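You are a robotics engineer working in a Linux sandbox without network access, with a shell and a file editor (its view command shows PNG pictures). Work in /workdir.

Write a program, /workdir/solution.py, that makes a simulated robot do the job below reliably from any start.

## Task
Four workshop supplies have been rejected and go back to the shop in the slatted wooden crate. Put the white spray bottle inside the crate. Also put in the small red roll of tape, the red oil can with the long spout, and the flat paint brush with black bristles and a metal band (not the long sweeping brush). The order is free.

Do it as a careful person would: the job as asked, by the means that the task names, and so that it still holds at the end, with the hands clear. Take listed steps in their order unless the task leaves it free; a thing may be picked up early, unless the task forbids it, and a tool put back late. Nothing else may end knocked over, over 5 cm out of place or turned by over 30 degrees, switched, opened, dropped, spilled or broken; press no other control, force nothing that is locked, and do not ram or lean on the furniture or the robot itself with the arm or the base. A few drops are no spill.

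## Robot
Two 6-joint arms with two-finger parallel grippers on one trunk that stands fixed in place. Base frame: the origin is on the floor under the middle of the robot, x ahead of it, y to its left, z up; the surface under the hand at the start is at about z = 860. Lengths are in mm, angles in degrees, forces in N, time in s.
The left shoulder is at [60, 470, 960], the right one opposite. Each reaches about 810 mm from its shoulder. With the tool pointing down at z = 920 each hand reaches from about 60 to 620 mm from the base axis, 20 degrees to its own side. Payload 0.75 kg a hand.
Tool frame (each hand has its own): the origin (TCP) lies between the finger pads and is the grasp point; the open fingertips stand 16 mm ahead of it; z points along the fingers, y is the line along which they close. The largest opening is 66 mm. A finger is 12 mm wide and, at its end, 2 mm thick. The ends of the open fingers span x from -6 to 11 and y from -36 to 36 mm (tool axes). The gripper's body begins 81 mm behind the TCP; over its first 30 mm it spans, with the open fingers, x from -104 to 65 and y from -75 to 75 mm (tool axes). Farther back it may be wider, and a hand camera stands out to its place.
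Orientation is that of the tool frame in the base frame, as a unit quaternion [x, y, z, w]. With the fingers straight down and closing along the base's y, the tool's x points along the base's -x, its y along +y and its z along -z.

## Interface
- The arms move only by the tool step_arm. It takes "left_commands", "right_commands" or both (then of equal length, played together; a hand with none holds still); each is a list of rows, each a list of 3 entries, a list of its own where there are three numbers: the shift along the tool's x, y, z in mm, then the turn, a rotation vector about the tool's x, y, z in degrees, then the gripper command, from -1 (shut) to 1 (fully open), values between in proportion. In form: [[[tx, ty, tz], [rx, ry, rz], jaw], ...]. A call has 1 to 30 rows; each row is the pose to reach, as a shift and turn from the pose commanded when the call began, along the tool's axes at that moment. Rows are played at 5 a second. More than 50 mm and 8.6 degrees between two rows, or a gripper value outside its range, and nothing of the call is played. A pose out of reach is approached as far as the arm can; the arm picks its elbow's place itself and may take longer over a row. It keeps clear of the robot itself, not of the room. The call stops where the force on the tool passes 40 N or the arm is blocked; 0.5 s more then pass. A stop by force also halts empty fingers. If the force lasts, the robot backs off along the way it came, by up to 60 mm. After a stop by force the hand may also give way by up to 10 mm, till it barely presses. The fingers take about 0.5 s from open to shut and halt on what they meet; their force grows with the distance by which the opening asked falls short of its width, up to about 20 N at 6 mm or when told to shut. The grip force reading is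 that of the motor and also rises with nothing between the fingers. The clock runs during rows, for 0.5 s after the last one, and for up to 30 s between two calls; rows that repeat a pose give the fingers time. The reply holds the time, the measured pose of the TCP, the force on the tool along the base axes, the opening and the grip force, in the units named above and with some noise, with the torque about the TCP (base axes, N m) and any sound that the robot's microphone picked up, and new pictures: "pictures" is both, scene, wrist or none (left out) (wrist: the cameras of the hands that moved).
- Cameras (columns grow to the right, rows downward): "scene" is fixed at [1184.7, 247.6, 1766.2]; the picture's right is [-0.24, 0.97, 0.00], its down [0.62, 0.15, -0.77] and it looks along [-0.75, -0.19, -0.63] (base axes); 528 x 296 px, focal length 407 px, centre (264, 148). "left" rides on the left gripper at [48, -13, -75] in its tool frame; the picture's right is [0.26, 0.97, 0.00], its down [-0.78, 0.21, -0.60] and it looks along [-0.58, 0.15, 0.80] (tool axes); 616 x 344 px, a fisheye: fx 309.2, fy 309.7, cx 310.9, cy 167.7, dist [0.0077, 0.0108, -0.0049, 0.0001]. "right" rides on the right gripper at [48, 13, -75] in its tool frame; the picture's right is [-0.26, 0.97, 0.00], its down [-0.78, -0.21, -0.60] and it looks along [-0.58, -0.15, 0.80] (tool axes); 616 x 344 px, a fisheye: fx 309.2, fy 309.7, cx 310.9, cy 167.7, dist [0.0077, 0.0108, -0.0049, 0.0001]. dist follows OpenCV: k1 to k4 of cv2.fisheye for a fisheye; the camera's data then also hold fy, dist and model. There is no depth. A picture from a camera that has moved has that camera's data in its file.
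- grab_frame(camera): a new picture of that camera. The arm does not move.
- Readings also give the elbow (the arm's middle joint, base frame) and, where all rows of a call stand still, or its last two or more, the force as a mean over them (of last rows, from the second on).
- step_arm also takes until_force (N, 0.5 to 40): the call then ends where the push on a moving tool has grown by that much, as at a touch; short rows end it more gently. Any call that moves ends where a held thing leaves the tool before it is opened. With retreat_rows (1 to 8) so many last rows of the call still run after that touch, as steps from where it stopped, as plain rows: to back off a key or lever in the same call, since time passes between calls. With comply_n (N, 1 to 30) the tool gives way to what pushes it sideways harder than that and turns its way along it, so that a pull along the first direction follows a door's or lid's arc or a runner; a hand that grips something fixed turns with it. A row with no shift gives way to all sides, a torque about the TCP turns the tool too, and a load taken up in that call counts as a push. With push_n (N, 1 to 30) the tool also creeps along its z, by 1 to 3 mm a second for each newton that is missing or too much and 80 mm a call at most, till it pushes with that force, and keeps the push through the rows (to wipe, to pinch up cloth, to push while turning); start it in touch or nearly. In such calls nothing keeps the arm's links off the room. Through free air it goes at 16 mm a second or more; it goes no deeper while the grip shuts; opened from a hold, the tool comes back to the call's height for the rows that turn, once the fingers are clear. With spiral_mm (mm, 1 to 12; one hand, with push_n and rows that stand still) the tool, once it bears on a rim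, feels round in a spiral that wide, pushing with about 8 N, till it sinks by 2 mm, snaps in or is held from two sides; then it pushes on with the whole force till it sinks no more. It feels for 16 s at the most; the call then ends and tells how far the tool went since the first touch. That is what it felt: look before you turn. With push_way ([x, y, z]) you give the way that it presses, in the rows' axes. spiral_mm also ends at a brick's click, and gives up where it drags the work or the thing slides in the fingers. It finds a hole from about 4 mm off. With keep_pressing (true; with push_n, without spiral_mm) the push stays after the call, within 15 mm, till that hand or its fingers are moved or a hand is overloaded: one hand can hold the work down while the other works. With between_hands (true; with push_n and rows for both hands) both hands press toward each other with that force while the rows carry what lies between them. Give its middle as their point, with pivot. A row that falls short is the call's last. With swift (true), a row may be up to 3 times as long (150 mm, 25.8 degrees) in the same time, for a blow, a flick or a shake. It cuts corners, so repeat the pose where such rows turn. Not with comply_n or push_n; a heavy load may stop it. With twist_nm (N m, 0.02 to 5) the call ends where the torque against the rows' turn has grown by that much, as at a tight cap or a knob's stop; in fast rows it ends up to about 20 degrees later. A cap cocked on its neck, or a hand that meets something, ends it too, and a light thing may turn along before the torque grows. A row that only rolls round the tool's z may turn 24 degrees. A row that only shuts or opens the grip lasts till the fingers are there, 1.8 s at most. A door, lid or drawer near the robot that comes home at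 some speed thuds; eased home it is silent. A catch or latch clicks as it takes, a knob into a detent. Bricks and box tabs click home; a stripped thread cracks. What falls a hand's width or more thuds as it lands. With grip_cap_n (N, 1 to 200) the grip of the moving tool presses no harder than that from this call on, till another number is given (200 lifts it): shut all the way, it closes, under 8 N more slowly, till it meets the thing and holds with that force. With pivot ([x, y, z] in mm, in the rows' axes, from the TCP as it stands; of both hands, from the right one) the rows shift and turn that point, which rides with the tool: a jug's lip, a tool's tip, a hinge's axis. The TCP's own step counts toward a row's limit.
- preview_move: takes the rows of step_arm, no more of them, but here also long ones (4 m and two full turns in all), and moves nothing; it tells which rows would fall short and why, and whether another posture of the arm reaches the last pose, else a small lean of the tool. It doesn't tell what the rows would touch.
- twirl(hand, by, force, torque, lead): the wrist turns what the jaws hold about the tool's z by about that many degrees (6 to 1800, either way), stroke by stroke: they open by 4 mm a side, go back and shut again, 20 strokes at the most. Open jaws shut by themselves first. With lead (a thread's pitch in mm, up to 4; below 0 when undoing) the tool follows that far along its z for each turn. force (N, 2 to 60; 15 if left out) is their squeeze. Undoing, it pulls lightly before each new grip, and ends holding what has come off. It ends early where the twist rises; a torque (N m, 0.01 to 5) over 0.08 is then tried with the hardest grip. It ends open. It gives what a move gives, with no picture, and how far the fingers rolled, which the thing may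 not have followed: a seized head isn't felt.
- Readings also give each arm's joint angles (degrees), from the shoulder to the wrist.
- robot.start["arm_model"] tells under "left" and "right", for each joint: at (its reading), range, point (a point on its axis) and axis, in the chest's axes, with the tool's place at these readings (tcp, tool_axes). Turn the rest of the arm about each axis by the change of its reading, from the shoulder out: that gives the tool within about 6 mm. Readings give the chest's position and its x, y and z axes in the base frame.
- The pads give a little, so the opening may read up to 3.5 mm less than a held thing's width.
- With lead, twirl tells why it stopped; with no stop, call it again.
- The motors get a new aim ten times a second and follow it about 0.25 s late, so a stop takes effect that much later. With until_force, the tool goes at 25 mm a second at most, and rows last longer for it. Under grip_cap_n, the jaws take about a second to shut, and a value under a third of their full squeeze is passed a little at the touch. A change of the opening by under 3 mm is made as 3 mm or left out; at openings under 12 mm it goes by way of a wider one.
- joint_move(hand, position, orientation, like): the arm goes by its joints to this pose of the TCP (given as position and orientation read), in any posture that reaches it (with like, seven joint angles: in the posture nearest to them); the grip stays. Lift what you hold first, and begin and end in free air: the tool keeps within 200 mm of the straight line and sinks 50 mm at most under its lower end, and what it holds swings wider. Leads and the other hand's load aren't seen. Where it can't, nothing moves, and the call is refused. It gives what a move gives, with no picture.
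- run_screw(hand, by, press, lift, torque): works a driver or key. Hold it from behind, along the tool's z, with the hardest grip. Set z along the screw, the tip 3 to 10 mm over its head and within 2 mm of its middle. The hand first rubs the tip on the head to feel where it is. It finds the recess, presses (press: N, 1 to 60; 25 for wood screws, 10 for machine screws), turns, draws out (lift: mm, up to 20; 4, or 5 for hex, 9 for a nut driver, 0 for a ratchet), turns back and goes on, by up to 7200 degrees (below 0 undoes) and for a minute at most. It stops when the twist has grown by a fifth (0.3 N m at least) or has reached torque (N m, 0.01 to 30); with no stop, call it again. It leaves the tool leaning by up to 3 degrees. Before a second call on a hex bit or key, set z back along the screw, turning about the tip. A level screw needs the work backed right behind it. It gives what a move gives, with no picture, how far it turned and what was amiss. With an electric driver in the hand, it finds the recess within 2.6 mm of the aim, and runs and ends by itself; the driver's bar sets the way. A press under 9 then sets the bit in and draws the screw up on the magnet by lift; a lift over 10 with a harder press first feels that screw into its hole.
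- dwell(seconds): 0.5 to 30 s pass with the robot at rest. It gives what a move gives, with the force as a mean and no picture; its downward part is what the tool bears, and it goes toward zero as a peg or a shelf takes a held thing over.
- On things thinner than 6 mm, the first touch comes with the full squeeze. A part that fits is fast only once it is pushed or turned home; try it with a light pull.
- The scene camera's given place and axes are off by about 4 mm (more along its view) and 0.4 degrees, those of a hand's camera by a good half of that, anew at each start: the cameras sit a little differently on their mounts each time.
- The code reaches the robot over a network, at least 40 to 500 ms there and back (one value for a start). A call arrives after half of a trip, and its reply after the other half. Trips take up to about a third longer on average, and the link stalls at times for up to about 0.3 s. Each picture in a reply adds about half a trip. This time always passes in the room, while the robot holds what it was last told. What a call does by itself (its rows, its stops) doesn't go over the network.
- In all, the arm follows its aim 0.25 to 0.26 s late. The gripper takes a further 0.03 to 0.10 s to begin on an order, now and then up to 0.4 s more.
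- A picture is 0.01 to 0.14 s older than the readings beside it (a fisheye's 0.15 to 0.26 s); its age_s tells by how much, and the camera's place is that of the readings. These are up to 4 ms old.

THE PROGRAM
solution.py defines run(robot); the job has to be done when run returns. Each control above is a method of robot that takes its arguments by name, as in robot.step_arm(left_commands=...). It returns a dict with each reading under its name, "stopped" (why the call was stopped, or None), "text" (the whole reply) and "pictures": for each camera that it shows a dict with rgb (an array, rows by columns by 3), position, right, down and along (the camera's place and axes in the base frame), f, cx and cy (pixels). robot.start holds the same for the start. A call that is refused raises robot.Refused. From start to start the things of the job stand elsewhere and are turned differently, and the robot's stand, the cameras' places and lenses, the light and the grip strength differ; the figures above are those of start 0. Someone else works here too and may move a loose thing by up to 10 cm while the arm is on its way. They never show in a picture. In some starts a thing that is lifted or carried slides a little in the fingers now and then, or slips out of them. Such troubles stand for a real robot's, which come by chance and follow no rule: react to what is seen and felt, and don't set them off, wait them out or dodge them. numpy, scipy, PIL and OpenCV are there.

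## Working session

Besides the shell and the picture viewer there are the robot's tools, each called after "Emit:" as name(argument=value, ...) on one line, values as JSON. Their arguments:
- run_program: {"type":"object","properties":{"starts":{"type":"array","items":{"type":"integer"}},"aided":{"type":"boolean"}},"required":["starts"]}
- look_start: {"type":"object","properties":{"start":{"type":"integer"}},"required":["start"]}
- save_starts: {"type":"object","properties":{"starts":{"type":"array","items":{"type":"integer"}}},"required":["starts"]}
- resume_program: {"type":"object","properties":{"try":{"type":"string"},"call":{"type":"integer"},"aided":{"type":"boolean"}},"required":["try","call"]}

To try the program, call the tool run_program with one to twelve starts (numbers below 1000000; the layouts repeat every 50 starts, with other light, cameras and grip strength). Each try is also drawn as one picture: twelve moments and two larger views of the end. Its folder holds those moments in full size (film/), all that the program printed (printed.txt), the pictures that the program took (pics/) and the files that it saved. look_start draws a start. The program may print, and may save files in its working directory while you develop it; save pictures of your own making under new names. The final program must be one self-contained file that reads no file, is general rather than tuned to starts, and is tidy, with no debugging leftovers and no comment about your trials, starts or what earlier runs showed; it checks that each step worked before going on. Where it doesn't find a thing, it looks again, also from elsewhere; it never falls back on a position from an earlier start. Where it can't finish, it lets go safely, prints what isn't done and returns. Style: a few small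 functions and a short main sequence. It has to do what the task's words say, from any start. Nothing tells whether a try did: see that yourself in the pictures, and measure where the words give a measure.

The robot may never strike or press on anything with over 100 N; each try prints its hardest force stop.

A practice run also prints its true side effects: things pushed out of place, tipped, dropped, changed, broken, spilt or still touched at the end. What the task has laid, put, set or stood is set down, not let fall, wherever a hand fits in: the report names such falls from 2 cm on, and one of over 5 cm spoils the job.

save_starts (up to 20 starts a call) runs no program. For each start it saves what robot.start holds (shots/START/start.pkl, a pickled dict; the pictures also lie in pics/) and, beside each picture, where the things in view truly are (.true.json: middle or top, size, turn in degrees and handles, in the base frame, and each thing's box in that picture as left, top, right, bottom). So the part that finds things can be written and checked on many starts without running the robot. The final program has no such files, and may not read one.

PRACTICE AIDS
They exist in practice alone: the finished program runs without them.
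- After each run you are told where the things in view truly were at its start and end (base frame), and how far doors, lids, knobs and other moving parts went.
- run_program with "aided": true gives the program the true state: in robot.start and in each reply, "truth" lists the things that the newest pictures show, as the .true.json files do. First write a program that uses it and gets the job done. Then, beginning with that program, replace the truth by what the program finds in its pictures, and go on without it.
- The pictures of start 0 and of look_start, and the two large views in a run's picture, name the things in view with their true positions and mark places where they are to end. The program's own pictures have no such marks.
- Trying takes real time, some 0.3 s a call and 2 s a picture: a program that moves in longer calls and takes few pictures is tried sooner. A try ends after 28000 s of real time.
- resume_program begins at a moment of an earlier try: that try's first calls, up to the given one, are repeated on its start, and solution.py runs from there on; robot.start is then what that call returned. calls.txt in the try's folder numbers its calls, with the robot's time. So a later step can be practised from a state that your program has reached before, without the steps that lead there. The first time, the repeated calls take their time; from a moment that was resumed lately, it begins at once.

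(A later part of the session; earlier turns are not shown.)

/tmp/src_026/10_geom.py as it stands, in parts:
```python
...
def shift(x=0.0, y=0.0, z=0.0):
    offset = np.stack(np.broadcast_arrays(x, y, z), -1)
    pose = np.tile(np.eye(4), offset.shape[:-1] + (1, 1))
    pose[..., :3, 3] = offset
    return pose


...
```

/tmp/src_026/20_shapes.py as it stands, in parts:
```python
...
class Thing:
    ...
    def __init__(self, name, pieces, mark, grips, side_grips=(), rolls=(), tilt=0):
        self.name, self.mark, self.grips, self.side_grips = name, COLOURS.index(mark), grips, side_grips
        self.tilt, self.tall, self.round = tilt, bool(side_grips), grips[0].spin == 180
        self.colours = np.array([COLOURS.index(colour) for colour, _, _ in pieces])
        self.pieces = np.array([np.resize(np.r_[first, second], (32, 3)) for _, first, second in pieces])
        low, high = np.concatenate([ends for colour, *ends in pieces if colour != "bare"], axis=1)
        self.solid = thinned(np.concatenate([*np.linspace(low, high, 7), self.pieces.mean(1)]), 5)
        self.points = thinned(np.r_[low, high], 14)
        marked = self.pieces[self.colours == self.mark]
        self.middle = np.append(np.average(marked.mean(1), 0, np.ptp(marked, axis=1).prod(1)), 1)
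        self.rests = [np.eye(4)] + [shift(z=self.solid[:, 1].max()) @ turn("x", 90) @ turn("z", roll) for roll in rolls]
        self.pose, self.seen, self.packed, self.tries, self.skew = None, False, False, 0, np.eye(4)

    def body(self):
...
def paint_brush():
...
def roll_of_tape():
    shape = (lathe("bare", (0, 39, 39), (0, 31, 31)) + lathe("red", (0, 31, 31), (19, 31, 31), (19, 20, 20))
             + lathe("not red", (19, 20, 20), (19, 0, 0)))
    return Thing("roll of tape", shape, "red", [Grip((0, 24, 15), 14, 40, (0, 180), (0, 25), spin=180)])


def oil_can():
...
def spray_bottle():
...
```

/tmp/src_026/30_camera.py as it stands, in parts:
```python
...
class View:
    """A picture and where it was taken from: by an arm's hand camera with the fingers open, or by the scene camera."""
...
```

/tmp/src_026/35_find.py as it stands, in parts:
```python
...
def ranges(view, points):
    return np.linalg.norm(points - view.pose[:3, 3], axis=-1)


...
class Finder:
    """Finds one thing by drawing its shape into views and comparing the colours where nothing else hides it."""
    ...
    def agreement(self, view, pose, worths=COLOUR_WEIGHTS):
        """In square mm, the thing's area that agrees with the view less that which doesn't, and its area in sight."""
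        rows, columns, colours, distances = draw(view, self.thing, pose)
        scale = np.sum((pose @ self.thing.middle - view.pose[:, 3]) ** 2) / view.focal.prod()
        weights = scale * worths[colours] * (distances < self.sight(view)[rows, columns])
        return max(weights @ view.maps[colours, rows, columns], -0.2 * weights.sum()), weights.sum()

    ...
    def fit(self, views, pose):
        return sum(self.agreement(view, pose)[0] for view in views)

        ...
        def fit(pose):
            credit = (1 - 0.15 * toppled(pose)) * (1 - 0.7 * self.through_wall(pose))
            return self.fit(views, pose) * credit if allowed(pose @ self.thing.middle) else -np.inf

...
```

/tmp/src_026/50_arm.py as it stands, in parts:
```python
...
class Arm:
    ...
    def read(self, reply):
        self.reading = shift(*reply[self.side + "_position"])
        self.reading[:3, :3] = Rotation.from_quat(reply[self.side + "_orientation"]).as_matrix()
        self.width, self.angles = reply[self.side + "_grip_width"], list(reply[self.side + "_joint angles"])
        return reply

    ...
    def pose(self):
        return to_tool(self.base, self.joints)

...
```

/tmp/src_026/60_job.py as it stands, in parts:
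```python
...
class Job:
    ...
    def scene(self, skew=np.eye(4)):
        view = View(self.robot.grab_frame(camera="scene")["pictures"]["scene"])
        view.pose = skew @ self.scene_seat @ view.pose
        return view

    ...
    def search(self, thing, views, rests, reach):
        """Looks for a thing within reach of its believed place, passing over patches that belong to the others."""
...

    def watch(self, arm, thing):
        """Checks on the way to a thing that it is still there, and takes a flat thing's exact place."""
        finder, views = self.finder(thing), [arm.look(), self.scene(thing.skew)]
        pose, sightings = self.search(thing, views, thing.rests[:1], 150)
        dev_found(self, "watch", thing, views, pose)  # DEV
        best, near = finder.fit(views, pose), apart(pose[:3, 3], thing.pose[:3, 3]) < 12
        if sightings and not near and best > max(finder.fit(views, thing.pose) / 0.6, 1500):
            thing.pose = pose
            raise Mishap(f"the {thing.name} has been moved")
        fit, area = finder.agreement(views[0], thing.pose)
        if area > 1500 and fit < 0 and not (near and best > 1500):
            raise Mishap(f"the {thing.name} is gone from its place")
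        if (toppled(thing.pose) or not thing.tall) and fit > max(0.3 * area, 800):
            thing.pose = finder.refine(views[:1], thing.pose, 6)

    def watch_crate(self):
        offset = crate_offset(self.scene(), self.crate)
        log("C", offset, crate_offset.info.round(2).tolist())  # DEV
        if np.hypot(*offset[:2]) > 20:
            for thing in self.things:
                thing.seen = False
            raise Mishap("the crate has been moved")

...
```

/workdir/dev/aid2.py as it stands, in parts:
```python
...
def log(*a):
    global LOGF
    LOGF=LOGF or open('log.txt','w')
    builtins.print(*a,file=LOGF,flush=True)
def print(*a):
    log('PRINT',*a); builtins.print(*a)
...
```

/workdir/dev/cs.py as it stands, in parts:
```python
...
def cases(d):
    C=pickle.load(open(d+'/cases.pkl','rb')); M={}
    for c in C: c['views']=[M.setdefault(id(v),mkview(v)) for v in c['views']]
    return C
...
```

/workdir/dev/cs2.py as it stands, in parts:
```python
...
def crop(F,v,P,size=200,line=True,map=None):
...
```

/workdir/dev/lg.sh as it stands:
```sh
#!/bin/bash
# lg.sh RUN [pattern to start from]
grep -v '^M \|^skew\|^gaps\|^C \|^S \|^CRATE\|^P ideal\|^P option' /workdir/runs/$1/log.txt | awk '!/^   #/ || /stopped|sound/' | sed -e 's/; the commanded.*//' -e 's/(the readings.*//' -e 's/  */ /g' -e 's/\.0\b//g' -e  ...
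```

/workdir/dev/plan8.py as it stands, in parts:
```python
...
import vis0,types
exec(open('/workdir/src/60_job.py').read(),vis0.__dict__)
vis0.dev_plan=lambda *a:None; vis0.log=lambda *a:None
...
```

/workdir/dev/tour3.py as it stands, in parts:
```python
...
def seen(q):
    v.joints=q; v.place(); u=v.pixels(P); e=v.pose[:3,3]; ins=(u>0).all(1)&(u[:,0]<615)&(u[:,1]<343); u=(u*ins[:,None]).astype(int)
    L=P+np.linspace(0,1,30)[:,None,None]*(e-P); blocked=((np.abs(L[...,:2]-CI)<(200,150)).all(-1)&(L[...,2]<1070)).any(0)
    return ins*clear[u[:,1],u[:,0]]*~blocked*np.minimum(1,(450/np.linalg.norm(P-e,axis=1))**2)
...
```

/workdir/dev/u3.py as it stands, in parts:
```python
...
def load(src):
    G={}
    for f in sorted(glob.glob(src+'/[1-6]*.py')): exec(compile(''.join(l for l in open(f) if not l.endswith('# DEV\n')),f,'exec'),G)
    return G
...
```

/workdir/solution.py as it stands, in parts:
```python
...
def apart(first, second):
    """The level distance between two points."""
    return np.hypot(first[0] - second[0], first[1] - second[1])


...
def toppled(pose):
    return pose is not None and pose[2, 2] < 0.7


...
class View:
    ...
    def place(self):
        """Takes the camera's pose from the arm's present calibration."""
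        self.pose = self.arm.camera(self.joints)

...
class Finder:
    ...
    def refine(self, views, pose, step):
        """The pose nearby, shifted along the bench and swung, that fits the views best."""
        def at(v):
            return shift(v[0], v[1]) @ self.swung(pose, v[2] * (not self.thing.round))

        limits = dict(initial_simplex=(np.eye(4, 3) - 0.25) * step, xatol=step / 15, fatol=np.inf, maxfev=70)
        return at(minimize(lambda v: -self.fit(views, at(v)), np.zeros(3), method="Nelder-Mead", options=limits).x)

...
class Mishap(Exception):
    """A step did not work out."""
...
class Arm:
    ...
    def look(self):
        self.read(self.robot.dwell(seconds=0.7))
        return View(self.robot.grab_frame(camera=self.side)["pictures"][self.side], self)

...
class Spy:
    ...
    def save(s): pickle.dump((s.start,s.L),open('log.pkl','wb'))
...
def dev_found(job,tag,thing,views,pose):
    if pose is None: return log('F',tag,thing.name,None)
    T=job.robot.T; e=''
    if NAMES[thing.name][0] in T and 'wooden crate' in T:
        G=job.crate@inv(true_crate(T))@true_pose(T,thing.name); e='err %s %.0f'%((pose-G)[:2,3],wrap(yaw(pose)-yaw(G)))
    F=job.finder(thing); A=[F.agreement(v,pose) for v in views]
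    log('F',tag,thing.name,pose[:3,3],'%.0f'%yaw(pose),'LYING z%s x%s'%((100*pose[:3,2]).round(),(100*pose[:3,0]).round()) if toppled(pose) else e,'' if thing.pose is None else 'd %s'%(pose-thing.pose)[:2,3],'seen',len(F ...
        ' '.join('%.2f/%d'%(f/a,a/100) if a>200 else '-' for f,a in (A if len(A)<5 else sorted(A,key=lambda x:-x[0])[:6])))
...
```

```bash
cd /workdir && dev/lg.sh 027_start46 | head -70; grep -n 'P ideal\|P option\|^gaps' runs/027_start46/log.txt | sed -n 8,24p | cut -c1-220
```

```text
T B [388, -275, 995] -29 0 [860, 1130]
T wooden crate [470, -40, 965] -180 0 [860, 1070]
T R [402, -526, 869] 137 0 [860, 879]
T C [331, 246, 953] 2 0 [860, 1046]
T P [331, 451, 868] -3 0 [860, 877]
F locate B [ 399.6 -274. 860. ] -28 err [ 1.2 -0.2] 1 seen 9 0.74/95 0.67/91 0.65/88 0.57/98 0.49/94 0.72/49
F locate C [362. 249. 860.] 2 err [ 0.4 -0.6] -0 seen 8 0.82/84 0.91/74 0.85/77 0.78/74 0.76/72 0.87/47
F locate P [327.6 453.7 860. ] -3 err [-4.1 0.4] -1 seen 11 0.89/75 0.86/67 0.86/58 0.84/52 0.95/41 0.90/40
F locate R [ 410.7 -522.8 860. ] -30 err [-0.8 0.2] -168 seen 7 0.89/33 0.90/32 0.90/31 0.88/32 0.85/32 0.85/32
P plan P 0 cost 1.29 gaps [21. 50. 28. 96. 41. 0.] strain 0 [ 0.9 21.2 0. -0.4 0.1 -0.4 0.5 6.9] spot [415.7 -28.9] -53
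F watch P [328.4 454.1 860. ] -3 err [-3.3 0.8] -0 d [0.8 0.4] seen 2 rel 1.00 0.89/28 0.95/75
F watch P [330.9 454.2 860. ] -3 err [-0.9 0.9] -1 d [ 2.6 -0.2] seen 2 rel 0.98 0.95/27 0.93/75
T P [331, 452, 907] -3 1 [897, 916]
T P [403, 153, 1179] -42 1 [1168, 1190]
T P [417, -13, 1145] -38 11 [1116, 1174]
T P [413, -31, 918] -53 8 [893, 942]
T P [412, -32, 891] -53 7 [869, 913]
T P [411, -31, 880] -53 0 [872, 889]
F locate P [414.7 -26.5 872. ] -53 err [-1.4 1.5] -0 d [-1. 2.4] seen 4 0.86/44 0.79/35 0.94/25 0.42/47 0.53/17
P plan R 0 cost 0.28 gaps [21. 77. 22. 95. 37. inf] strain 0 [ 0.2 0.1 36.1 -0.8 -0.6 -0.3 0.1 0. ] spot [352.2 -95. ] -71
F watch R [ 410.8 -522.4 860. ] -30 err [-0.8 0.6] -168 d [0.1 0.4] seen 2 rel 1.00 0.92/19 0.75/37
F watch R [ 410.7 -521.9 860. ] -50 err [-0.9 1.1] 172 d [-0.8 0.8] seen 2 rel 0.96 0.92/29 0.78/37
T R [400, -525, 908] 134 1 [898, 917]
T R [309, -248, 1208] 114 3 [1196, 1220]
T R [345, -119, 1153] 110 15 [1133, 1174]
T R [346, -95, 915] 92 0 [906, 925]
T R [345, -95, 882] 92 1 [872, 892]
F locate R [351.2 -92.1 872. ] 70 err [0.6 0.4] -23 d [-0.9 2.9] seen 4 0.86/36 0.87/28 0.59/32 0.86/16 0.91/9
P plan C 1 cost 0.97 gaps [16. 43. 24. 35. 18. 34.] strain 2 [ 0.6 44.9 12.9 -0.2 0.8 0.2 0. 0. ] spot [446.4 41.4] -170
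F watch C [361.3 248.6 860. ] 0 err [-0.2 -1. ] -2 d [-0.7 -0.4] seen 2 rel 0.97 0.78/19 0.66/73
F watch C [345.2 246.8 860. ] -2 err [-16.3 -2.8] -5 d [-16.8 -2.2] seen 1 rel 0.50 0.91/45 -0.20/73
F locate C [362.8 247.3 860. ] 4 err [ 1.2 -2.3] 2 d [17.6 0.5] seen 4 0.87/84 0.88/78 0.92/74 0.69/72 0.94/7
PRINT Setback: the C has been moved
P plan C 1 cost 0.95 gaps [16. 45. 23. 37. 18. 35.] strain 2 [ 0.3 45. 13. -0.2 0.8 0.2 0. 0. ] spot [446.1 41.9] -169
F watch C [364.5 247.9 860. ] 1 err [ 3. -1.6] -1 d [1.7 0.7] seen 2 rel 0.95 0.74/16 0.66/73
F watch C [345.6 246.4 860. ] -2 err [-16. -3.1] -5 d [-17.2 -0.8] seen 1 rel 0.39 0.91/46 -0.20/73
F locate C [363.2 247.3 860. ] 4 err [ 1.6 -2.3] 1 d [17.6 0.9] seen 4 0.87/85 0.93/74 0.88/76 0.68/72 0.94/7
PRINT Setback: the C has been moved
P plan C 1 cost 0.96 gaps [16. 45. 24. 37. 18. 35.] strain 2 [ 0.3 44.9 12.9 -0.2 0.8 0.2 0. 0. ] spot [446.3 41.6] -169
F watch C [363.2 248. 860. ] 0 err [ 1.7 -1.6] -2 d [0. 0.7] seen 2 rel 0.96 0.73/16 0.64/73
F watch C [346.2 246.6 860. ] -2 err [-15.4 -2.9] -5 d [-17. -0.7] seen 1 rel 0.40 0.92/45 -0.20/73
F locate C [363.2 247.1 860. ] 4 err [ 1.7 -2.4] 2 d [17. 0.5] seen 4 0.86/84 0.92/75 0.88/76 0.67/72 0.92/7
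PRINT Setback: the C has been moved
P plan C 1 cost 0.95 gaps [16. 45. 24. 37. 18. 32.] strain 2 [ 0.3 45. 13. -0.2 0.8 0.2 0. 0. ] spot [446.9 40.7] -170
F watch C [363.2 247.4 860. ] -0 err [ 1.7 -2.2] -3 d [0. 0.3] seen 2 rel 0.97 0.69/15 0.73/73
F watch C [346.2 246.3 860. ] -2 err [-15.4 -3.3] -5 d [-17.1 -0.9] seen 1 rel 0.41 0.92/46 -0.20/73
F locate C [363. 247.3 860. ] 4 err [ 1.4 -2.2] 2 d [16.8 1. ] seen 4 0.87/85 0.92/74 0.88/76 0.69/72 0.92/8
PRINT Setback: the C has been moved
P plan C 1 cost 0.95 gaps [15. 45. 24. 37. 18. 33.] strain 2 [ 0.3 44.9 12.9 -0.2 0.8 0.2 0. 0. ] spot [446.5 41.1] -170
F watch C [363.3 247.6 860. ] 1 err [ 1.7 -1.9] -1 d [0.3 0.3] seen 2 rel 0.97 0.74/16 0.67/73
F watch C [345.8 246.8 860. ] -3 err [-15.7 -2.7] -5 d [-17.1 -0.5] seen 1 rel 0.41 0.91/46 -0.20/73
F locate C [363.1 247.3 860. ] 4 err [ 1.6 -2.3] 1 d [17.3 0.5] seen 4 0.87/84 0.93/75 0.88/76 0.68/72 0.91/8
PRINT Setback: the C has been moved
P plan C 1 cost 0.96 gaps [16. 44. 24. 36. 17. 31.] strain 2 [ 0.5 45. 12.7 -0.2 0.8 0.2 0. 0. ] spot [447. 40.2] -170
F watch C [364.2 249.5 860. ] 0 err [ 2.6 -0. ] -2 d [1. 2.2] seen 2 rel 0.97 0.74/17 0.68/72
F watch C [345.7 246.8 860. ] -2 err [-15.8 -2.8] -5 d [-17.4 -0.5] seen 1 rel 0.40 0.91/45 -0.20/73
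F locate C [363.5 247. 860. ] 3 err [ 1.9 -2.6] 1 d [17.8 0.2] seen 4 0.89/85 0.93/74 0.89/78 0.65/72 0.94/7
PRINT Setback: the C has been moved
P plan C 1 cost 1.60 gaps [26. 44. 31. 36. 27. 0.] strain 2 [ 0.3 45. 13. 0.4 0. -0.3 0. 0. ] spot [533. -33.5] 125
F watch C [364.4 247.6 860. ] 2 err [ 2.9 -2. ] -1 d [0.9 0.6] seen 2 rel 0.97 0.75/16 0.71/73
F watch C [345.4 246.7 860. ] -2 err [-16.1 -2.8] -5 d [-18.1 -0.2] seen 1 rel 0.42 0.92/46 -0.20/74
F locate C [363.5 246.3 860. ] 4 err [ 1.9 -3.3] 2 d [18.1 -0.5] seen 4 0.87/84 0.91/75 0.89/77 0.66/72 0.92/7
PRINT Setback: the C has been moved
P plan C 1 cost 0.96 gaps [16. 45. 24. 37. 18. 33.] strain 2 [ 0. 44.8 12.9 -0.2 0.8 0.2 0. 0. ] spot [446.8 40.7] -170
F watch C [363.8 246.7 860. ] 2 err [ 2.2 -2.8] -1 d [0.3 0.4] seen 2 rel 0.98 0.73/15 0.71/73
F watch C [346.2 246.6 860. ] -2 err [-15.3 -3. ] -5 d [-17.2 0.3] seen 1 rel 0.41 0.91/46 -0.20/73
F locate C [362.9 247.3 860. ] 4 err [ 1.4 -2.2] 1 d [16.7 0.7] seen 4 0.87/84 0.92/74 0.87/77 0.69/72 0.92/8
PRINT Setback: the C has been moved
P plan C 1 cost 0.96 gaps [18. 44. 26. 36. 17. 29.] strain 2 [ 0.9 45. 12.2 -0.2 0.8 0.2 0. 0. ] spot [447.8 39.3] -169
F watch C [363.1 248.5 860. ] 1 err [ 1.5 -1. ] -1 d [0.1 1.2] seen 2 rel 0.96 0.80/16 0.65/72
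120:P option roll of tape 0 cost 0.28 gaps [21. 77. 22. 95. 37. inf] strain 0 [ 0.2  0.1 36.1 -0.8 -0.6 -0.3  0.1  0. ] spot [352.2 -95. ] -71
122:gaps [37, 37, 37] [0.02, 0.02, 0.02]
137:gaps [-30, 21, -45] [21.14, 0.14, 54.6]
156:gaps [21, 21, 21] [0.12, 0.12, 0.12]
169:P option oil can 1 cost 0.97 gaps [16. 43. 24. 35. 18. 34.] strain 2 [ 0.6 44.9 12.9 -0.2  0.8  0.2  0.   0. ] spot [446.4  41.4] -170
171:gaps [17, 17, 17] [0.18, 0.18, 0.18]
185:gaps [34, 34, 34] [0.95, 0.95, 0.95]
199:P option oil can 1 cost 0.95 gaps [16. 45. 23. 37. 18. 35.] strain 2 [ 0.3 45.  13.  -0.2  0.8  0.2  0.   0. ] spot [446.1  41.9] -169
201:gaps [17, 17, 17] [0.18, 0.18, 0.18]
215:gaps [36, 36, 36] [0.77, 0.77, 0.77]
229:P option oil can 1 cost 0.96 gaps [16. 45. 24. 37. 18. 35.] strain 2 [ 0.3 44.9 12.9 -0.2  0.8  0.2  0.   0. ] spot [446.3  41.6] -169
231:gaps [17, 17, 17] [0.18, 0.18, 0.18]
245:gaps [35, 35, 35] [0.87, 0.87, 0.87]
259:P option oil can 1 cost 0.95 gaps [16. 45. 24. 37. 18. 32.] strain 2 [ 0.3 45.  13.  -0.2  0.8  0.2  0.   0. ] spot [446.9  40.7] -170
261:gaps [17, 17, 17] [0.19, 0.19, 0.19]
275:gaps [36, 36, 36] [0.79, 0.79, 0.79]
289:P option oil can 1 cost 0.95 gaps [15. 45. 24. 37. 18. 33.] strain 2 [ 0.3 44.9 12.9 -0.2  0.8  0.2  0.   0. ] spot [446.5  41.1] -170
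```

```bash
cd /workdir && export OMP_NUM_THREADS=1 && ls runs/*/cases.pkl | wc -l && ls runs/*/log.pkl | wc -l && grep -h '^F watch \(oil\|spray\)' runs/0[12]*/log.txt | python -c "
import sys,re,numpy as np
R=[]
for l in sys.stdin:
    m=re.search(r'err \[(.*?)\] (\S+) d \[(.*?)\] seen (\d) rel (\S+)',l)
    if m:
        e=np.hypot(*map(float,m[1].split())); d=np.hypot(*map(float,m[3].split())); R.append((e,d,int(m[4]),float(m[5]),l.split()[2]))
print(len(R))
for r in sorted(R,key=lambda r:-r[1])[:60]: print('%.0f %.0f %d %.2f %s'%r,end=' | ')
"; echo; grep -h 'Setback' runs/0[12]*/printed.txt | sort | uniq -c; (time timeout 560 python dev/replay.py runs/027_start46) 2>&1 | tail -5
```

```text
23
101
454
112 112 1 0.43 oil | 105 106 0 -0.81 oil | 101 100 1 0.53 oil | 100 100 1 0.75 oil | 96 98 0 0.50 oil | 78 79 1 0.57 oil | 98 45 1 0.19 oil | 98 44 1 0.15 oil | 96 43 1 0.09 oil | 96 42 1 0.06 oil | 95 41 1 0.10 oil | 95 40 1 0.08 oil | 80 27 1 0.80 oil | 25 26 1 1.03 oil | 14 23 1 0.07 spray | 13 22 1 0.11 spray | 14 22 1 0.11 spray | 14 22 1 0.11 spray | 14 21 1 0.14 spray | 13 21 1 0.11 spray | 20 21 1 1.30 oil | 13 21 1 0.11 spray | 13 21 1 0.14 spray | 18 20 0 0.02 oil | 17 18 1 1.07 oil | 18 18 2 0.80 oil | 16 18 1 0.42 oil | 16 18 1 0.39 oil | 16 17 1 0.40 oil | 15 17 0 -0.83 oil | 16 17 1 0.39 oil | 16 17 1 0.41 oil | 16 17 1 0.41 oil | 16 17 1 0.41 oil | 16 17 1 0.40 oil | 17 17 1 0.73 spray | 17 17 1 0.50 oil | 13 16 1 0.33 spray | 17 16 0 0.33 oil | 45 16 1 0.76 oil | 13 15 0 -0.10 oil | 22 15 1 0.89 spray | 19 15 1 2.71 spray | 12 14 0 0.41 oil | 15 14 1 0.65 oil | 11 13 1 0.76 oil | 9 13 1 0.66 spray | 9 13 1 0.67 spray | 13 12 0 0.68 oil | 11 12 1 1.71 spray | 9 12 0 0.17 spray | 12 12 1 0.98 oil | 14 12 1 0.93 oil | 14 12 1 0.82 oil | 10 11 1 0.70 oil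 | 14 11 2 0.82 oil | 10 11 1 0.67 spray | 11 11 1 0.86 oil | 14 11 1 0.90 oil | 13 11 1 1.00 oil | 
      3 Setback: row 1 steps farther than a row can; nothing moved
      1 Setback: stopped in row 3 (left hand): the force on the tool passed its limit at 40 N (the readings are from after the stop); the commanded pose is now the measured one
      1 Setback: stopped in row 3 (right hand): the force on the tool passed its limit at 42 N (the readings are from after the stop); the commanded pose is now the measured one
      1 Setback: stopped in row 4 (left hand): the force on the tool passed its limit at 40 N (the readings are from after the stop); the commanded pose is now the measured one
      1 Setback: stopped in row 4 (left hand): the force on the tool passed its limit at 41 N (the readings are from after the stop); the commanded pose is now the measured one
      2 Setback: stopped in row 5 (left hand): the force on the tool passed its limit at 40 N (the readings are from after the stop); the commanded pose is now the measured one
      2 Setback: stopped in row 5 (left hand): the force on the tool passed its limit at 41 N (the readings are from after the stop); the commanded pose is now the measured one
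      3 Setback: stopped in row 5 (left hand): the force on the tool passed its limit at 42 N (the readings are from after the stop); the commanded pose is now the measured one
      2 Setback: stopped in row 5 (right hand): the force on the tool passed its limit at 40 N (the readings are from after the stop); the commanded pose is now the measured one
      1 Setback: stopped in row 5 (right hand): the force on the tool passed its limit at 44 N (the readings are from after the stop); the commanded pose is now the measured one
      1 Setback: stopped in row 6 (right hand): the held thing left the tool; the commanded pose is now the measured one
      1 Setback: stopped in row 9 (right hand): the held thing left the tool; the commanded pose is now the measured one
     16 Setback: test drop
     27 Setback: the oil can has been moved
      9 Setback: the oil can is not in the fingers
     12 Setback: the paint brush has been moved
      2 Setback: the paint brush is gone from its place
      4 Setback: the paint brush is not in the fingers
     10 Setback: the roll of tape has been moved
     10 Setback: the spray bottle has been moved
      3 Setback: the spray bottle is gone from its place
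      8 Setback: the spray bottle is not in the fingers
      2 Setback: the way is blocked for the spray bottle
      3 Setback: there is no room to take the oil can to the crate
      2 Setback: there is no room to take the paint brush to its place
      8 Setback: there is no room to take the spray bottle to the crate
/workdir/runs/027_start46 40

real	4m46.750s
user	4m38.475s
sys	0m2.099s
```

```bash
cd /workdir && export OMP_NUM_THREADS=1 && cat > dev/zfree.py <<'E'
"""zfree.py RUNS: for the last watch before each grip of a tall thing: the thing's seeming offset with height free"""
import sys,glob,pickle,time,os
for f in sorted(glob.glob('src/[1-6]*.py')): exec(compile(''.join(l for l in open(f) if not l.endswith('# DEV\n')),f,'exec'))
np.set_printoptions(precision=0,suppress=True,linewidth=200)
def mkview(d):
    v=View.__new__(View); v.__dict__.update(d); v.depths=None; v.arm=None if d['cam']=='scene' else True; return v
for d in sys.argv[1:]:
    C=pickle.load(open(d+'/cases.pkl','rb')); TH={t.name:t for t in [paint_brush(),roll_of_tape(),oil_can(),spray_bottle()]}; n=0
    for i,c in enumerate(C):
        t=TH[c['name']]
        if c['tag']!='watch' or not t.tall or c['name'] not in c['true'] or c['tilt'].get(t.name,0)>20: continue
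        n+=1
        if n>6: break
        v=mkview(c['views'][0]); F=Finder(t,c['crate'],[]); G=c['true'][t.name]
        at=lambda x: shift(*x)@G
        r=minimize(lambda x:-F.fit([v],at(x)),np.zeros(3),method='Nelder-Mead',options=dict(initial_simplex=(np.eye(4,3)-.25)*8,xatol=.3,fatol=np.inf,maxfev=150))
        f0,a0=F.agreement(v,G); f1,a1=F.agreement(v,at(r.x))
        print(os.path.basename(d),i,t.name[:3],'down %.2f'%-v.pose[2,2],'range %.0f'%ranges(v,(G@t.middle)[:3]),'true %.2f/%d'%(f0/(a0+1),a0/100),'free %.2f/%d'%(f1/(a1+1),a1/100),r.x,'level',None if c['found'] is None else (c['found']-G)[:2,3],'bel',(c['believed']-G)[:2,3])
E
python dev/zfree.py runs/027_start46 $(ls runs/*/cases.pkl | grep -v 027 | xargs -n1 dirname) 2>&1 | cut -c1-150
```

```text
027_start46 10 oil down 0.33 range 237 true 0.71/17 free 0.90/22 [-5. -2.  2.] level [-0. -1.] bel [ 0. -1.]
027_start46 11 oil down 0.16 range 170 true 0.71/34 free 0.89/82 [-324. -183. -219.] level [-16.  -3.] bel [ 0. -1.]
027_start46 13 oil down 0.32 range 236 true 0.75/15 free 0.92/19 [-4. -2.  3.] level [ 3. -2.] bel [ 1. -2.]
027_start46 14 oil down 0.16 range 171 true 0.72/35 free 0.93/42 [-7. -2.  4.] level [-16.  -3.] bel [ 1. -2.]
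027_start46 16 oil down 0.31 range 235 true 0.75/15 free 0.91/19 [-4. -2.  3.] level [ 2. -2.] bel [ 2. -2.]
027_start46 17 oil down 0.16 range 170 true 0.72/35 free 0.84/81 [-214. -116. -121.] level [-15.  -3.] bel [ 2. -2.]
013_start0 10 oil down -0.01 range 222 true 0.00/0 free 0.00/0 [ 6. -2. -2.] level [ 2. -1.] bel [ 1. -0.]
013_start0 11 oil down 0.16 range 171 true 0.73/35 free 0.96/81 [ 538. -144. -312.] level [ 7. -1.] bel [ 1. -0.]
013_start0 13 spr down -0.10 range 182 true 0.57/1 free 0.57/6 [ 75. 180. -82.] level [6. 0.] bel [ 4. -1.]
013_start0 14 spr down -0.10 range 140 true 0.70/48 free 0.77/55 [3. 9. 4.] level [4. 1.] bel [ 4. -1.]
013_start12 10 oil down 0.68 range 260 true 0.75/75 free 0.93/76 [-3. -2.  4.] level [-3. -4.] bel [-0. -1.]
013_start12 11 oil down 0.55 range 184 true 0.72/47 free 0.95/56 [-6. -2.  4.] level [-5. -5.] bel [-0. -1.]
013_start12 13 oil down 0.09 range 238 true 0.00/0 free 0.00/0 [ 6. -2. -2.] level [-1. -1.] bel [-1. -1.]
013_start12 14 oil down 0.17 range 174 true 0.78/40 free 0.84/82 [ 411. -164. -195.] level [ 2. -2.] bel [-1. -1.]
013_start12 16 spr down -0.05 range 194 true 0.36/5 free 0.54/12 [102. 158. -67.] level [ 4. -3.] bel [ 5. -2.]
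013_start12 17 spr down -0.09 range 159 true 0.12/13 free 0.55/23 [5. 2. 7.] level [ 4. -2.] bel [ 5. -2.]
013_start22 34 oil down 0.98 range 293 true 0.90/45 free 0.92/45 [-1.  0.  3.] level [ 0. -4.] bel [ 5. -1.]
013_start22 35 oil down 0.95 range 232 true 0.87/41 free 0.93/41 [-1.  0.  1.] level [-1.  1.] bel [ 5. -1.]
013_start22 55 spr down -0.01 range 195 true 0.46/6 free 0.51/7 [ 1. 10. -3.] level [6. 2.] bel [3. 1.]
013_start22 56 spr down -0.10 range 156 true 0.24/14 free 0.63/23 [0. 3. 7.] level [2. 2.] bel [3. 1.]
013_start22 58 spr down -0.01 range 193 true 0.42/7 free 0.47/7 [ 1.  5. -1.] level [-0.  5.] bel [4. 2.]
013_start22 59 spr down -0.10 range 156 true 0.26/13 free 0.59/19 [0. 7. 6.] level [-0.  5.] bel [4. 2.]
013_start26 10 oil down 0.94 range 298 true 0.90/51 free 0.93/52 [-0. -1.  0.] level [ 0. -1.] bel [ 2. -2.]
013_start26 11 oil down 0.95 range 230 true 0.89/41 free 0.94/41 [-0.  1.  3.] level [1. 1.] bel [ 2. -2.]
013_start26 13 oil down 0.23 range 243 true 0.74/7 free 0.89/10 [-1. -3.  3.] level [-2. -2.] bel [-0. -1.]
013_start26 14 oil down 0.16 range 167 true 0.72/37 free 0.91/70 [ -95. -159.  -85.] level [-4. -5.] bel [-0. -1.]
013_start26 16 spr down 0.08 range 169 true 0.00/0 free 0.00/0 [-2.  6. -2.] level [-0. -1.] bel [ 0. -2.]
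013_start26 17 spr down 0.06 range 140 true 0.67/43 free 0.78/49 [10. -2.  0.] level [ 3. -1.] bel [ 0. -2.]
013_start34 13 oil down 0.59 range 292 true 0.00/0 free 0.00/0 [ 6. -2. -2.] level [-13.   8.] bel [ 1. -1.]
013_start34 14 oil down 0.68 range 220 true 0.58/24 free 0.86/27 [ 3.  5. -2.] level [-4.  3.] bel [ 1. -1.]
013_start34 16 oil down 0.52 range 289 true 0.85/4 free 0.85/7 [ 6. -2. -1.] level [-2. -2.] bel [-1. -1.]
013_start34 17 oil down 0.35 range 206 true 0.71/10 free 0.89/14 [ 8.  0. -1.] level [-1. -1.] bel [-1. -1.]
013_start34 19 spr down -0.05 range 180 true 0.57/2 free 0.59/4 [ 25. 119. -57.] level [ 1. -0.] bel [2. 0.]
013_start34 20 spr down -0.10 range 141 true 0.71/47 free 0.76/50 [-0.  4.  2.] level [2. 0.] bel [2. 0.]
013_start5 10 oil down 0.04 range 224 true 0.00/0 free 0.00/0 [ 6. -2. -2.] level [1. 1.] bel [1. 0.]
013_start5 11 oil down 0.16 range 171 true 0.69/30 free 0.83/79 [ 285.   22. -151.] level [6. 0.] bel [1. 0.]
013_start5 13 spr down -0.09 range 169 true 0.22/0 free 0.65/0 [ 4. -1.  1.] level [ 1. -1.] bel [1. 0.]
013_start5 14 spr down -0.11 range 153 true 0.10/20 free 0.57/29 [15. -4.  3.] level [1. 0.] bel [1. 0.]
014_start1 4 oil down 0.18 range 238 true 0.00/0 free 0.00/0 [ 6. -2. -2.] level [-0. -1.] bel [ 0. -1.]
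014_start1 5 oil down 0.18 range 173 true 0.76/31 free 0.84/79 [ 408.   18. -237.] level [ 3. -0.] bel [ 0. -1.]
014_start1 7 oil down 0.29 range 198 true 0.00/0 free 0.00/0 [ 6. -2. -2.] level [ 2. 38.] bel [-23.  26.]
014_start1 9 oil down 0.52 range 270 true 0.43/0 free 0.84/9 [ 21. -16.   2.] level [ 18. -15.] bel [ 18. -15.]
014_start1 10 oil down 0.55 range 182 true -0.20/18 free 0.00/0 [-34.  30.  -2.] level [ 22. -15.] bel [ 18. -15.]
014_start1 12 oil down 0.06 range 220 true 0.00/0 free 0.00/0 [ 6. -2. -2.] level [ 22. -14.] bel [ 20. -13.]
014_start2 4 oil down 0.26 range 242 true 0.77/6 free 0.66/13 [-52. -91. -83.] level [ 3. -0.] bel [ 3. -1.]
014_start2 5 oil down 0.16 range 167 true 0.71/38 free 0.88/66 [ -70. -126.  -70.] level [-12. -11.] bel [ 3. -1.]
014_start2 19 spr down 0.02 range 185 true 0.37/0 free 0.32/5 [52. 32. -3.] level [ 0. -3.] bel [ 2. -1.]
014_start2 20 spr down 0.01 range 140 true 0.73/43 free 0.72/62 [ 77.  31. -17.] level [8. 5.] bel [ 2. -1.]
014_start3 4 oil down 0.65 range 250 true 0.86/68 free 0.94/71 [-2. -4. -0.] level [-2. -4.] bel [1. 0.]
014_start3 5 oil down 0.55 range 187 true 0.79/46 free 0.94/52 [-4. -5. -1.] level [-3. -4.] bel [1. 0.]
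014_start3 7 oil down 0.27 range 222 true 0.67/13 free 0.82/17 [-1. -3.  3.] level [-3. -5.] bel [ 2. -2.]
014_start3 8 oil down 0.19 range 168 true 0.75/39 free 0.89/69 [ -69. -140.  -71.] level [ -9. -11.] bel [ 2. -2.]
014_start3 10 spr down -0.15 range 156 true 0.00/0 free 0.00/0 [ 6. -2. -2.] level [-1. -2.] bel [-0. -2.]
014_start3 11 spr down -0.09 range 136 true 0.56/42 free 0.72/48 [ 7. -1.  4.] level [-1. -1.] bel [-0. -2.]
014_start6 4 oil down 0.16 range 241 true 0.89/0 free 0.66/1 [-2. -2.  6.] level [-8. 11.] bel [ 2. -1.]
014_start6 5 oil down 0.16 range 174 true 0.81/32 free 0.91/80 [ 171. -424. -291.] level [  6. -13.] bel [ 2. -1.]
014_start6 7 oil down 0.19 range 258 true 0.78/0 free 0.72/1 [ 4. -6.  8.] level [ 3. -2.] bel [10. -7.]
014_start6 8 oil down 0.16 range 172 true 0.56/24 free 0.67/34 [  5. -15.   1.] level [ 8. -6.] bel [10. -7.]
014_start6 10 spr down 0.01 range 178 true 0.69/1 free 0.88/1 [ 4. -0. -3.] level [1. 0.] bel [1. 3.]
014_start6 11 spr down -0.02 range 161 true 0.44/19 free 0.69/23 [15. -7. -1.] level [1. 0.] bel [1. 3.]
015_start10 4 oil down 0.68 range 297 true 0.84/5 free 0.95/6 [ 2. -1. -0.] level [-0. -2.] bel [ 0. -1.]
015_start10 5 oil down 0.57 range 219 true 0.82/19 free 0.88/22 [ 5.  2. -1.] level [3. 1.] bel [ 0. -1.]
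015_start10 7 oil down 0.02 range 224 true 0.00/0 free 0.00/0 [ 6. -2. -2.] level [ 0. -2.] bel [ 1. -3.]
015_start10 8 oil down 0.16 range 173 true 0.82/35 free 0.96/80 [ 409.   18. -232.] level [ 6. -1.] bel [ 1. -3.]
015_start10 10 spr down 0.07 range 195 true 0.48/7 free 0.66/14 [ 69. 131. -53.] level [ 1. -1.] bel [3. 0.]
015_start10 11 spr down -0.00 range 160 true 0.38/16 free 0.45/21 [ 54.  65. -53.] level [ 2. -2.] bel [3. 0.]
015_start7 4 oil down 0.57 range 286 true 0.75/1 free 0.45/6 [ 20.  -5. -11.] level [3. 0.] bel [0. 0.]
015_start7 5 oil down 0.42 range 214 true 0.86/14 free 0.91/17 [ 5.  3. -1.] level [2. 1.] bel [0. 0.]
015_start7 7 oil down 0.59 range 304 true 0.88/7 free 0.84/10 [ 4. -1. -1.] level [-4.  0.] bel [-1.  0.]
015_start7 8 oil down 0.42 range 216 true 0.77/16 free 0.89/20 [6. 0. 0.] level [-1.  1.] bel [-1.  0.]
015_start7 10 spr down -0.08 range 169 true 0.56/0 free 0.62/0 [ 2. -2.  1.] level [-1. -2.] bel [ 0. -1.]
015_start7 11 spr down -0.09 range 160 true 0.19/17 free 0.57/25 [ 5. -3.  6.] level [ 0. -1.] bel [ 0. -1.]
015_start8 4 oil down 0.58 range 274 true 0.00/0 free 0.00/0 [ 6. -2. -2.] level [-1. -2.] bel [ 0. -2.]
015_start8 5 oil down 0.40 range 211 true 0.90/13 free 0.92/16 [ 5.  5. -3.] level [1. 1.] bel [ 0. -2.]
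015_start8 7 oil down 0.45 range 252 true 0.96/3 free 0.92/4 [1. 1. 2.] level [-1. -3.] bel [-1. -3.]
015_start8 8 oil down 0.31 range 177 true 0.83/35 free 0.86/39 [1. 1. 3.] level [ 0. -1.] bel [-1. -3.]
015_start8 10 spr down -0.11 range 183 true 0.00/0 free 0.00/0 [ 6. -2. -2.] level [1. 3.] bel [ 3. -1.]
015_start8 11 spr down -0.10 range 162 true -0.11/15 free 0.39/23 [15. -2.  2.] level [1. 3.] bel [ 3. -1.]
015_start9 4 oil down 0.18 range 236 true 0.00/0 free 0.00/0 [ 6. -2. -2.] level [-1.  1.] bel [ 1. -0.]
015_start9 5 oil down 0.26 range 173 true 0.83/31 free 0.91/37 [7. 1. 1.] level [ 2. -0.] bel [ 1. -0.]
015_start9 10 oil down 0.16 range 252 true 0.00/0 free 0.00/0 [ 6. -2. -2.] level [2. 1.] bel [2. 1.]
015_start9 11 oil down 0.17 range 170 true 0.70/33 free 0.90/41 [ 15. -11.  -4.] level [ 5. -1.] bel [2. 1.]
015_start9 13 spr down -0.03 range 178 true 0.88/1 free 0.81/1 [2. 1. 1.] level [-0. -1.] bel [-0.  0.]
015_start9 14 spr down -0.01 range 162 true 0.19/18 free 0.44/22 [15. -1.  1.] level [ 0. -1.] bel [-0.  0.]
021_start32 10 oil down 0.60 range 277 true 0.90/11 free 0.76/18 [ 39. -12. -61.] level [-78. -10.] bel [ 1. -3.]
021_start32 12 oil down 0.57 range 270 true 0.92/9 free 0.72/15 [ 27.  -5. -35.] level [-112.   -7.] bel [ 0. -2.]
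021_start32 14 oil down 0.60 range 279 true 0.93/10 free 0.88/13 [ 13.  -4. -18.] level [-98. -21.] bel [ 0. -3.]
021_start32 16 oil down 0.58 range 271 true 0.87/13 free 0.81/18 [ 19.  -3. -21.] level [-98. -21.] bel [ 1. -3.]
021_start32 17 oil down 0.55 range 188 true 0.84/40 free 0.94/45 [ 7.  0. -2.] level [6. 2.] bel [ 1. -3.]
021_start32 19 oil down 0.46 range 279 true 0.00/0 free 0.36/3 [15. 10.  8.] level [-13.  12.] bel [ 1. -2.]
023_start101 13 oil down 0.44 range 262 true 0.00/0 free 0.00/0 [ 6. -2. -2.] level [ 2. -2.] bel [ 1. -2.]
023_start101 14 oil down 0.30 range 203 true 0.83/12 free 0.91/16 [7. 3. 0.] level [ 2. -1.] bel [ 1. -2.]
023_start101 20 spr down 0.16 range 174 true 0.46/97 free 0.62/101 [14.  9.  7.] level [2. 1.] bel [2. 4.]
023_start101 21 spr down -0.18 range 141 true 0.51/71 free 0.73/80 [19.  9.  9.] level [3. 1.] bel [2. 4.]
023_start105 10 oil down 0.05 range 227 true 0.00/0 free 0.00/0 [ 6. -2. -2.] level [3. 1.] bel [1. 0.]
023_start105 11 oil down 0.15 range 173 true 0.72/33 free 0.87/100 [ 3100.    56. -1611.] level [7. 3.] bel [1. 0.]
023_start105 13 spr down -0.11 range 167 true 0.00/0 free 0.78/0 [ 1. -3.  3.] level [ 0. -3.] bel [ 1. -2.]
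023_start105 14 spr down -0.09 range 153 true -0.20/15 free 0.00/0 [  17.   70. -103.] level [ 0. -3.] bel [ 1. -2.]
023_start106 13 oil down 0.45 range 299 true 0.71/21 free 0.84/26 [  9. -12. -12.] level [ 2. -2.] bel [ 1. -1.]
023_start106 14 oil down 0.35 range 205 true 0.87/10 free 0.79/13 [ 4. -7. -1.] level [ 2. -2.] bel [ 1. -1.]
023_start106 20 spr down 0.18 range 184 true 0.49/93 free 0.70/97 [11. 11.  5.] level [3. 1.] bel [1. 0.]
023_start106 21 spr down -0.19 range 147 true 0.42/74 free 0.68/81 [10. 10.  9.] level [ 2. -0.] bel [1. 0.]
023_start107 10 oil down 0.11 range 234 true 0.00/0 free 0.00/0 [ 6. -2. -2.] level [ 2. -1.] bel [ 1. -1.]
023_start107 11 oil down 0.15 range 171 true 0.75/30 free 0.92/103 [ 3398.   707. -2122.] level [ 3. -0.] bel [ 1. -1.]
023_start107 17 spr down 0.38 range 172 true 0.54/91 free 0.72/94 [ 8. 13.  3.] level [2. 1.] bel [1. 0.]
023_start107 18 spr down 0.06 range 134 true 0.28/63 free 0.45/68 [5. 8. 5.] level [2. 2.] bel [1. 0.]
023_start109 10 oil down 0.58 range 290 true 0.64/1 free 0.42/7 [18. -7. -3.] level [ 7. -6.] bel [ 2. -1.]
023_start109 11 oil down 0.48 range 213 true 0.88/15 free 0.91/19 [5. 2. 0.] level [5. 2.] bel [ 2. -1.]
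023_start109 32 spr down 0.18 range 184 true 0.41/87 free 0.60/93 [ 4. 17.  4.] level [1. 9.] bel [-1.  3.]
023_start109 33 spr down -0.19 range 138 true 0.54/64 free 0.77/73 [ 4. 14.  9.] level [1. 5.] bel [-1.  3.]
023_start110 13 oil down 0.12 range 227 true 0.00/0 free 0.00/0 [ 6. -2. -2.] level [-0. -1.] bel [-0. -1.]
023_start110 14 oil down 0.16 range 172 true 0.81/33 free 0.85/80 [ 427.  -85. -256.] level [ 3. -1.] bel [-0. -1.]
023_start110 16 spr down 0.43 range 168 true 0.20/69 free 0.57/71 [20. -1.  7.] level [5. 2.] bel [ 3. -1.]
023_start110 17 spr down 0.16 range 124 true -0.02/56 free 0.36/64 [12. -1.  7.] level [6. 0.] bel [ 3. -1.]
```

```bash
cd /workdir && python - <<'E'
import glob,re,numpy as np
out=[]
for f in sorted(glob.glob('runs/0[12]*/log.txt')):
    L=open(f).read().split('\n'); last=None; seen=set()
    for i,l in enumerate(L):
        if l.startswith('F watch'): last=l
        if l.startswith('PRINT Setback') and ('moved' in l or 'gone' in l) and last:
            m=re.search(r'F watch (\w+ \w+).*err \[(.*?)\] (\S+) d \[(.*?)\] seen (\d) rel (\S+) (.*)',last)
            if not m: print(f,last[:150]); continue
            e=np.array(list(map(float,m[2].split()))); d=np.array(list(map(float,m[4].split())))
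            true=np.hypot(*(d-e)); key=(m[1],true>10)
            if key in seen: continue
            seen.add(key); print(f[5:-8],m[1],l.split()[-1],'true move %.0f seemed %.0f'%(true,np.hypot(*d)),'rel',m[6],m[7])
E
```

```text
011_start0 spray bottle moved true move 5 seemed 16 rel 0.33 - 0.56/103
013_start22 paint brush moved true move 71 seemed 71 rel -0.28 0.76/30 0.64/74
013_start22 oil can moved true move 55 seemed 41 rel 0.10 0.75/56 -
013_start34 roll of moved true move 62 seemed 63 rel -0.25 0.92/24 0.86/39
runs/015_start10/log.txt F watch spray bottle [ 528.2 -572.1  889. ] -143 LYING z[-60.  80.   0.] x[-27. -21. -94.] d [-30.7 -37.2] seen 1 rel -0.02 0.14/36 0.48/141
runs/015_start8/log.txt F watch spray bottle [ 171.  -319.9  889. ] 51 LYING z[ 77. -64.   0.] x[ 55.  67. -50.] d [10.  5.] seen 0 rel 2.37 0.01/65 -0.20/49
runs/015_start9/log.txt F watch spray bottle [ 308.7 -548.6  889. ] -25 LYING z[43. 90.  0.] x[ 45. -21. -87.] d [-40.5  20.6] seen 0 rel 0.77 -0.01/63 0.41/133
runs/015_start9/log.txt F watch spray bottle [ 308.7 -548.6  889. ] -25 LYING z[43. 90.  0.] x[ 45. -21. -87.] d [-40.5  20.6] seen 0 rel 0.77 -0.01/63 0.41/133
runs/015_start9/log.txt F watch spray bottle [ 308.7 -548.6  889. ] -25 LYING z[43. 90.  0.] x[ 45. -21. -87.] d [-40.5  20.6] seen 0 rel 0.77 -0.01/63 0.41/133
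runs/015_start9/log.txt F watch spray bottle [ 308.7 -548.6  889. ] -25 LYING z[43. 90.  0.] x[ 45. -21. -87.] d [-40.5  20.6] seen 0 rel 0.77 -0.01/63 0.41/133
018_start22 paint brush moved true move 82 seemed 85 rel -0.28 0.92/13 0.75/75
019_start35 roll of moved true move 79 seemed 79 rel -0.36 0.92/27 0.35/37
019_start4 roll of moved true move 87 seemed 88 rel -0.24 0.85/22 0.85/42
020_start16 paint brush moved true move 64 seemed 59 rel -0.29 0.73/42 0.62/77
020_start24 roll of moved true move 91 seemed 88 rel -0.39 0.88/8 0.77/33
020_start28 paint brush moved true move 76 seemed 74 rel -0.24 0.92/31 0.75/80
021_start32 oil can moved true move 3 seemed 79 rel 0.57 - 0.91/11
021_start37 paint brush moved true move 53 seemed 50 rel -0.24 0.83/35 0.74/71
022_start9 spray bottle place true move 4 seemed 3 rel 0.94 -0.05/49 0.45/99
023_start100 paint brush moved true move 61 seemed 64 rel -0.45 0.76/23 0.39/77
023_start101 roll of moved true move 82 seemed 83 rel -0.32 0.94/13 0.83/36
023_start103 roll of moved true move 93 seemed 94 rel -0.25 0.82/27 0.78/39
023_start109 paint brush place true move 167 seemed 158 rel 0.64 - 0.39/64
023_start110 paint brush moved true move 70 seemed 69 rel -0.26 0.70/27 0.77/73
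023_start114 roll of moved true move 95 seemed 97 rel -0.40 - 0.87/36
024_start109 paint brush moved true move 69 seemed 65 rel -0.29 0.80/17 0.71/53
024_start119 paint brush moved true move 62 seemed 60 rel -0.33 0.80/18 0.65/63
024_start122 roll of moved true move 74 seemed 75 rel -0.41 0.90/29 0.73/6
024_start126 paint brush place true move 83 seemed 118 rel -0.70 0.22/8 0.32/91
024_start133 roll of moved true move 63 seemed 67 rel -0.30 0.49/31 0.77/35
027_start46 oil can moved true move 1 seemed 17 rel 0.50 0.91/45 -0.20/73
```

```bash
cd /workdir && python - <<'E'
p='src/60_job.py'; s=open(p).read()
i=s.index('    def watch(self, arm, thing):'); j=s.index('    def watch_crate')
print(s[i:j])
new='''    def watch(self, arm, thing):
        """Checks on the way to a thing that it is still there, and takes a flat thing's exact place.

        Where the thing was found in its old place after an alarm, the next alarm needs stronger evidence.
        """
        finder, views, believed = self.finder(thing), [arm.look(), self.scene(thing.skew)], thing.pose[:3, 3]
        pose, sightings = self.search(thing, views, thing.rests[:1], 150)
        dev_found(self, "watch", thing, views, pose)  # DEV
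        doubt = 3 ** sum(apart(place, believed) < 10 for place in thing.alarms)
        best, near = finder.fit(views, pose), apart(pose[:3, 3], believed) < 12 * doubt
        if sightings and not near and best > max(finder.fit(views, thing.pose) / 0.6, 1500):
            thing.pose, thing.alarms = pose, thing.alarms + [believed]
            raise Mishap(f"the {thing.name} seems to have been moved")
        fit, area = finder.agreement(views[0], thing.pose)
        if area > 1500 * doubt and fit < 0 and not (near and best > 1500):
            thing.alarms.append(believed)
            raise Mishap(f"the {thing.name} seems to be gone from its place")
        if (toppled(thing.pose) or not thing.tall) and fit > max(0.3 * area, 800):
            thing.pose = finder.refine(views[:1], thing.pose, 6)

'''
open(p,'w').write(s[:i]+new+s[j:])
p='src/20_shapes.py'; s=open(p).read()
old="        self.pose, self.seen, self.packed, self.tries, self.skew = None, False, False, 0, np.eye(4)\n"
assert old in s
s=s.replace(old,"        self.pose, self.seen, self.packed, self.skew = None, False, False, np.eye(4)\n        self.tries, self.alarms = 0, []\n")
open(p,'w').write(s)
E
dev/mk.sh final && diff /tmp/solution_026.py solution.py; ls runs/026_start40/film
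cat > dev/ends.py <<'E'
"""ends.py PREFIX: montage of the last moment of each try"""
import sys,glob,os
from PIL import Image,ImageDraw
D=sorted(glob.glob('runs/%s_*'%sys.argv[1]),key=lambda d:int(d.split('start')[1]))
W=Image.new('RGB',(4*400,((len(D)+3)//4)*330))
for k,d in enumerate(D):
    f=sorted(glob.glob(d+'/pics/*scene.png'))[-1]; im=Image.open(f).convert('RGB').crop((120,50,380,264)).resize((400,330),Image.LANCZOS)
    ImageDraw.Draw(im).text((4,4),os.path.basename(d),fill='yellow'); W.paste(im,(k%4*400,k//4*330))
W.save('/tmp/ends.png')
E
python dev/ends.py 026
```

```text
    def watch(self, arm, thing):
        """Checks on the way to a thing that it is still there, and takes a flat thing's exact place."""
        finder, views = self.finder(thing), [arm.look(), self.scene(thing.skew)]
        pose, sightings = self.search(thing, views, thing.rests[:1], 150)
        dev_found(self, "watch", thing, views, pose)  # DEV
        best, near = finder.fit(views, pose), apart(pose[:3, 3], thing.pose[:3, 3]) < 12
        if sightings and not near and best > max(finder.fit(views, thing.pose) / 0.6, 1500):
            thing.pose = pose
            raise Mishap(f"the {thing.name} has been moved")
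        fit, area = finder.agreement(views[0], thing.pose)
        if area > 1500 and fit < 0 and not (near and best > 1500):
            raise Mishap(f"the {thing.name} is gone from its place")
        if (toppled(thing.pose) or not thing.tall) and fit > max(0.3 * area, 800):
            thing.pose = finder.refine(views[:1], thing.pose, 6)


148c148,149
<         self.pose, self.seen, self.packed, self.tries, self.skew = None, False, False, 0, np.eye(4)
---
>         self.pose, self.seen, self.packed, self.skew = None, False, False, np.eye(4)
>         self.tries, self.alarms = 0, []
1065,1066c1066,1070
<         """Checks on the way to a thing that it is still there, and takes a flat thing's exact place."""
<         finder, views = self.finder(thing), [arm.look(), self.scene(thing.skew)]
---
>         """Checks on the way to a thing that it is still there, and takes a flat thing's exact place.
> 
>         Where the thing was found in its old place after an alarm, the next alarm needs stronger evidence.
>         """
>         finder, views, believed = self.finder(thing), [arm.look(), self.scene(thing.skew)], thing.pose[:3, 3]
1068c1072,1073
<         best, near = finder.fit(views, pose), apart(pose[:3, 3], thing.pose[:3, 3]) < 12
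---
>         doubt = 3 ** sum(apart(place, believed) < 10 for place in thing.alarms)
>         best, near = finder.fit(views, pose), apart(pose[:3, 3], believed) < 12 * doubt
1070,1071c1075,1076
<             thing.pose = pose
<             raise Mishap(f"the {thing.name} has been moved")
---
>             thing.pose, thing.alarms = pose, thing.alarms + [believed]
>             raise Mishap(f"the {thing.name} seems to have been moved")
1073,1074c1078,1080
<         if area > 1500 and fit < 0 and not (near and best > 1500):
<             raise Mishap(f"the {thing.name} is gone from its place")
---
>         if area > 1500 * doubt and fit < 0 and not (near and best > 1500):
>             thing.alarms.append(believed)
>             raise Mishap(f"the {thing.name} seems to be gone from its place")
00_0s.png
01_39s.png
02_76s.png
03_111s.png
04_175s.png
05_223s.png
06_261s.png
07_319s.png
08_408s.png
09_464s.png
10_497s.png
11_549s.png
```

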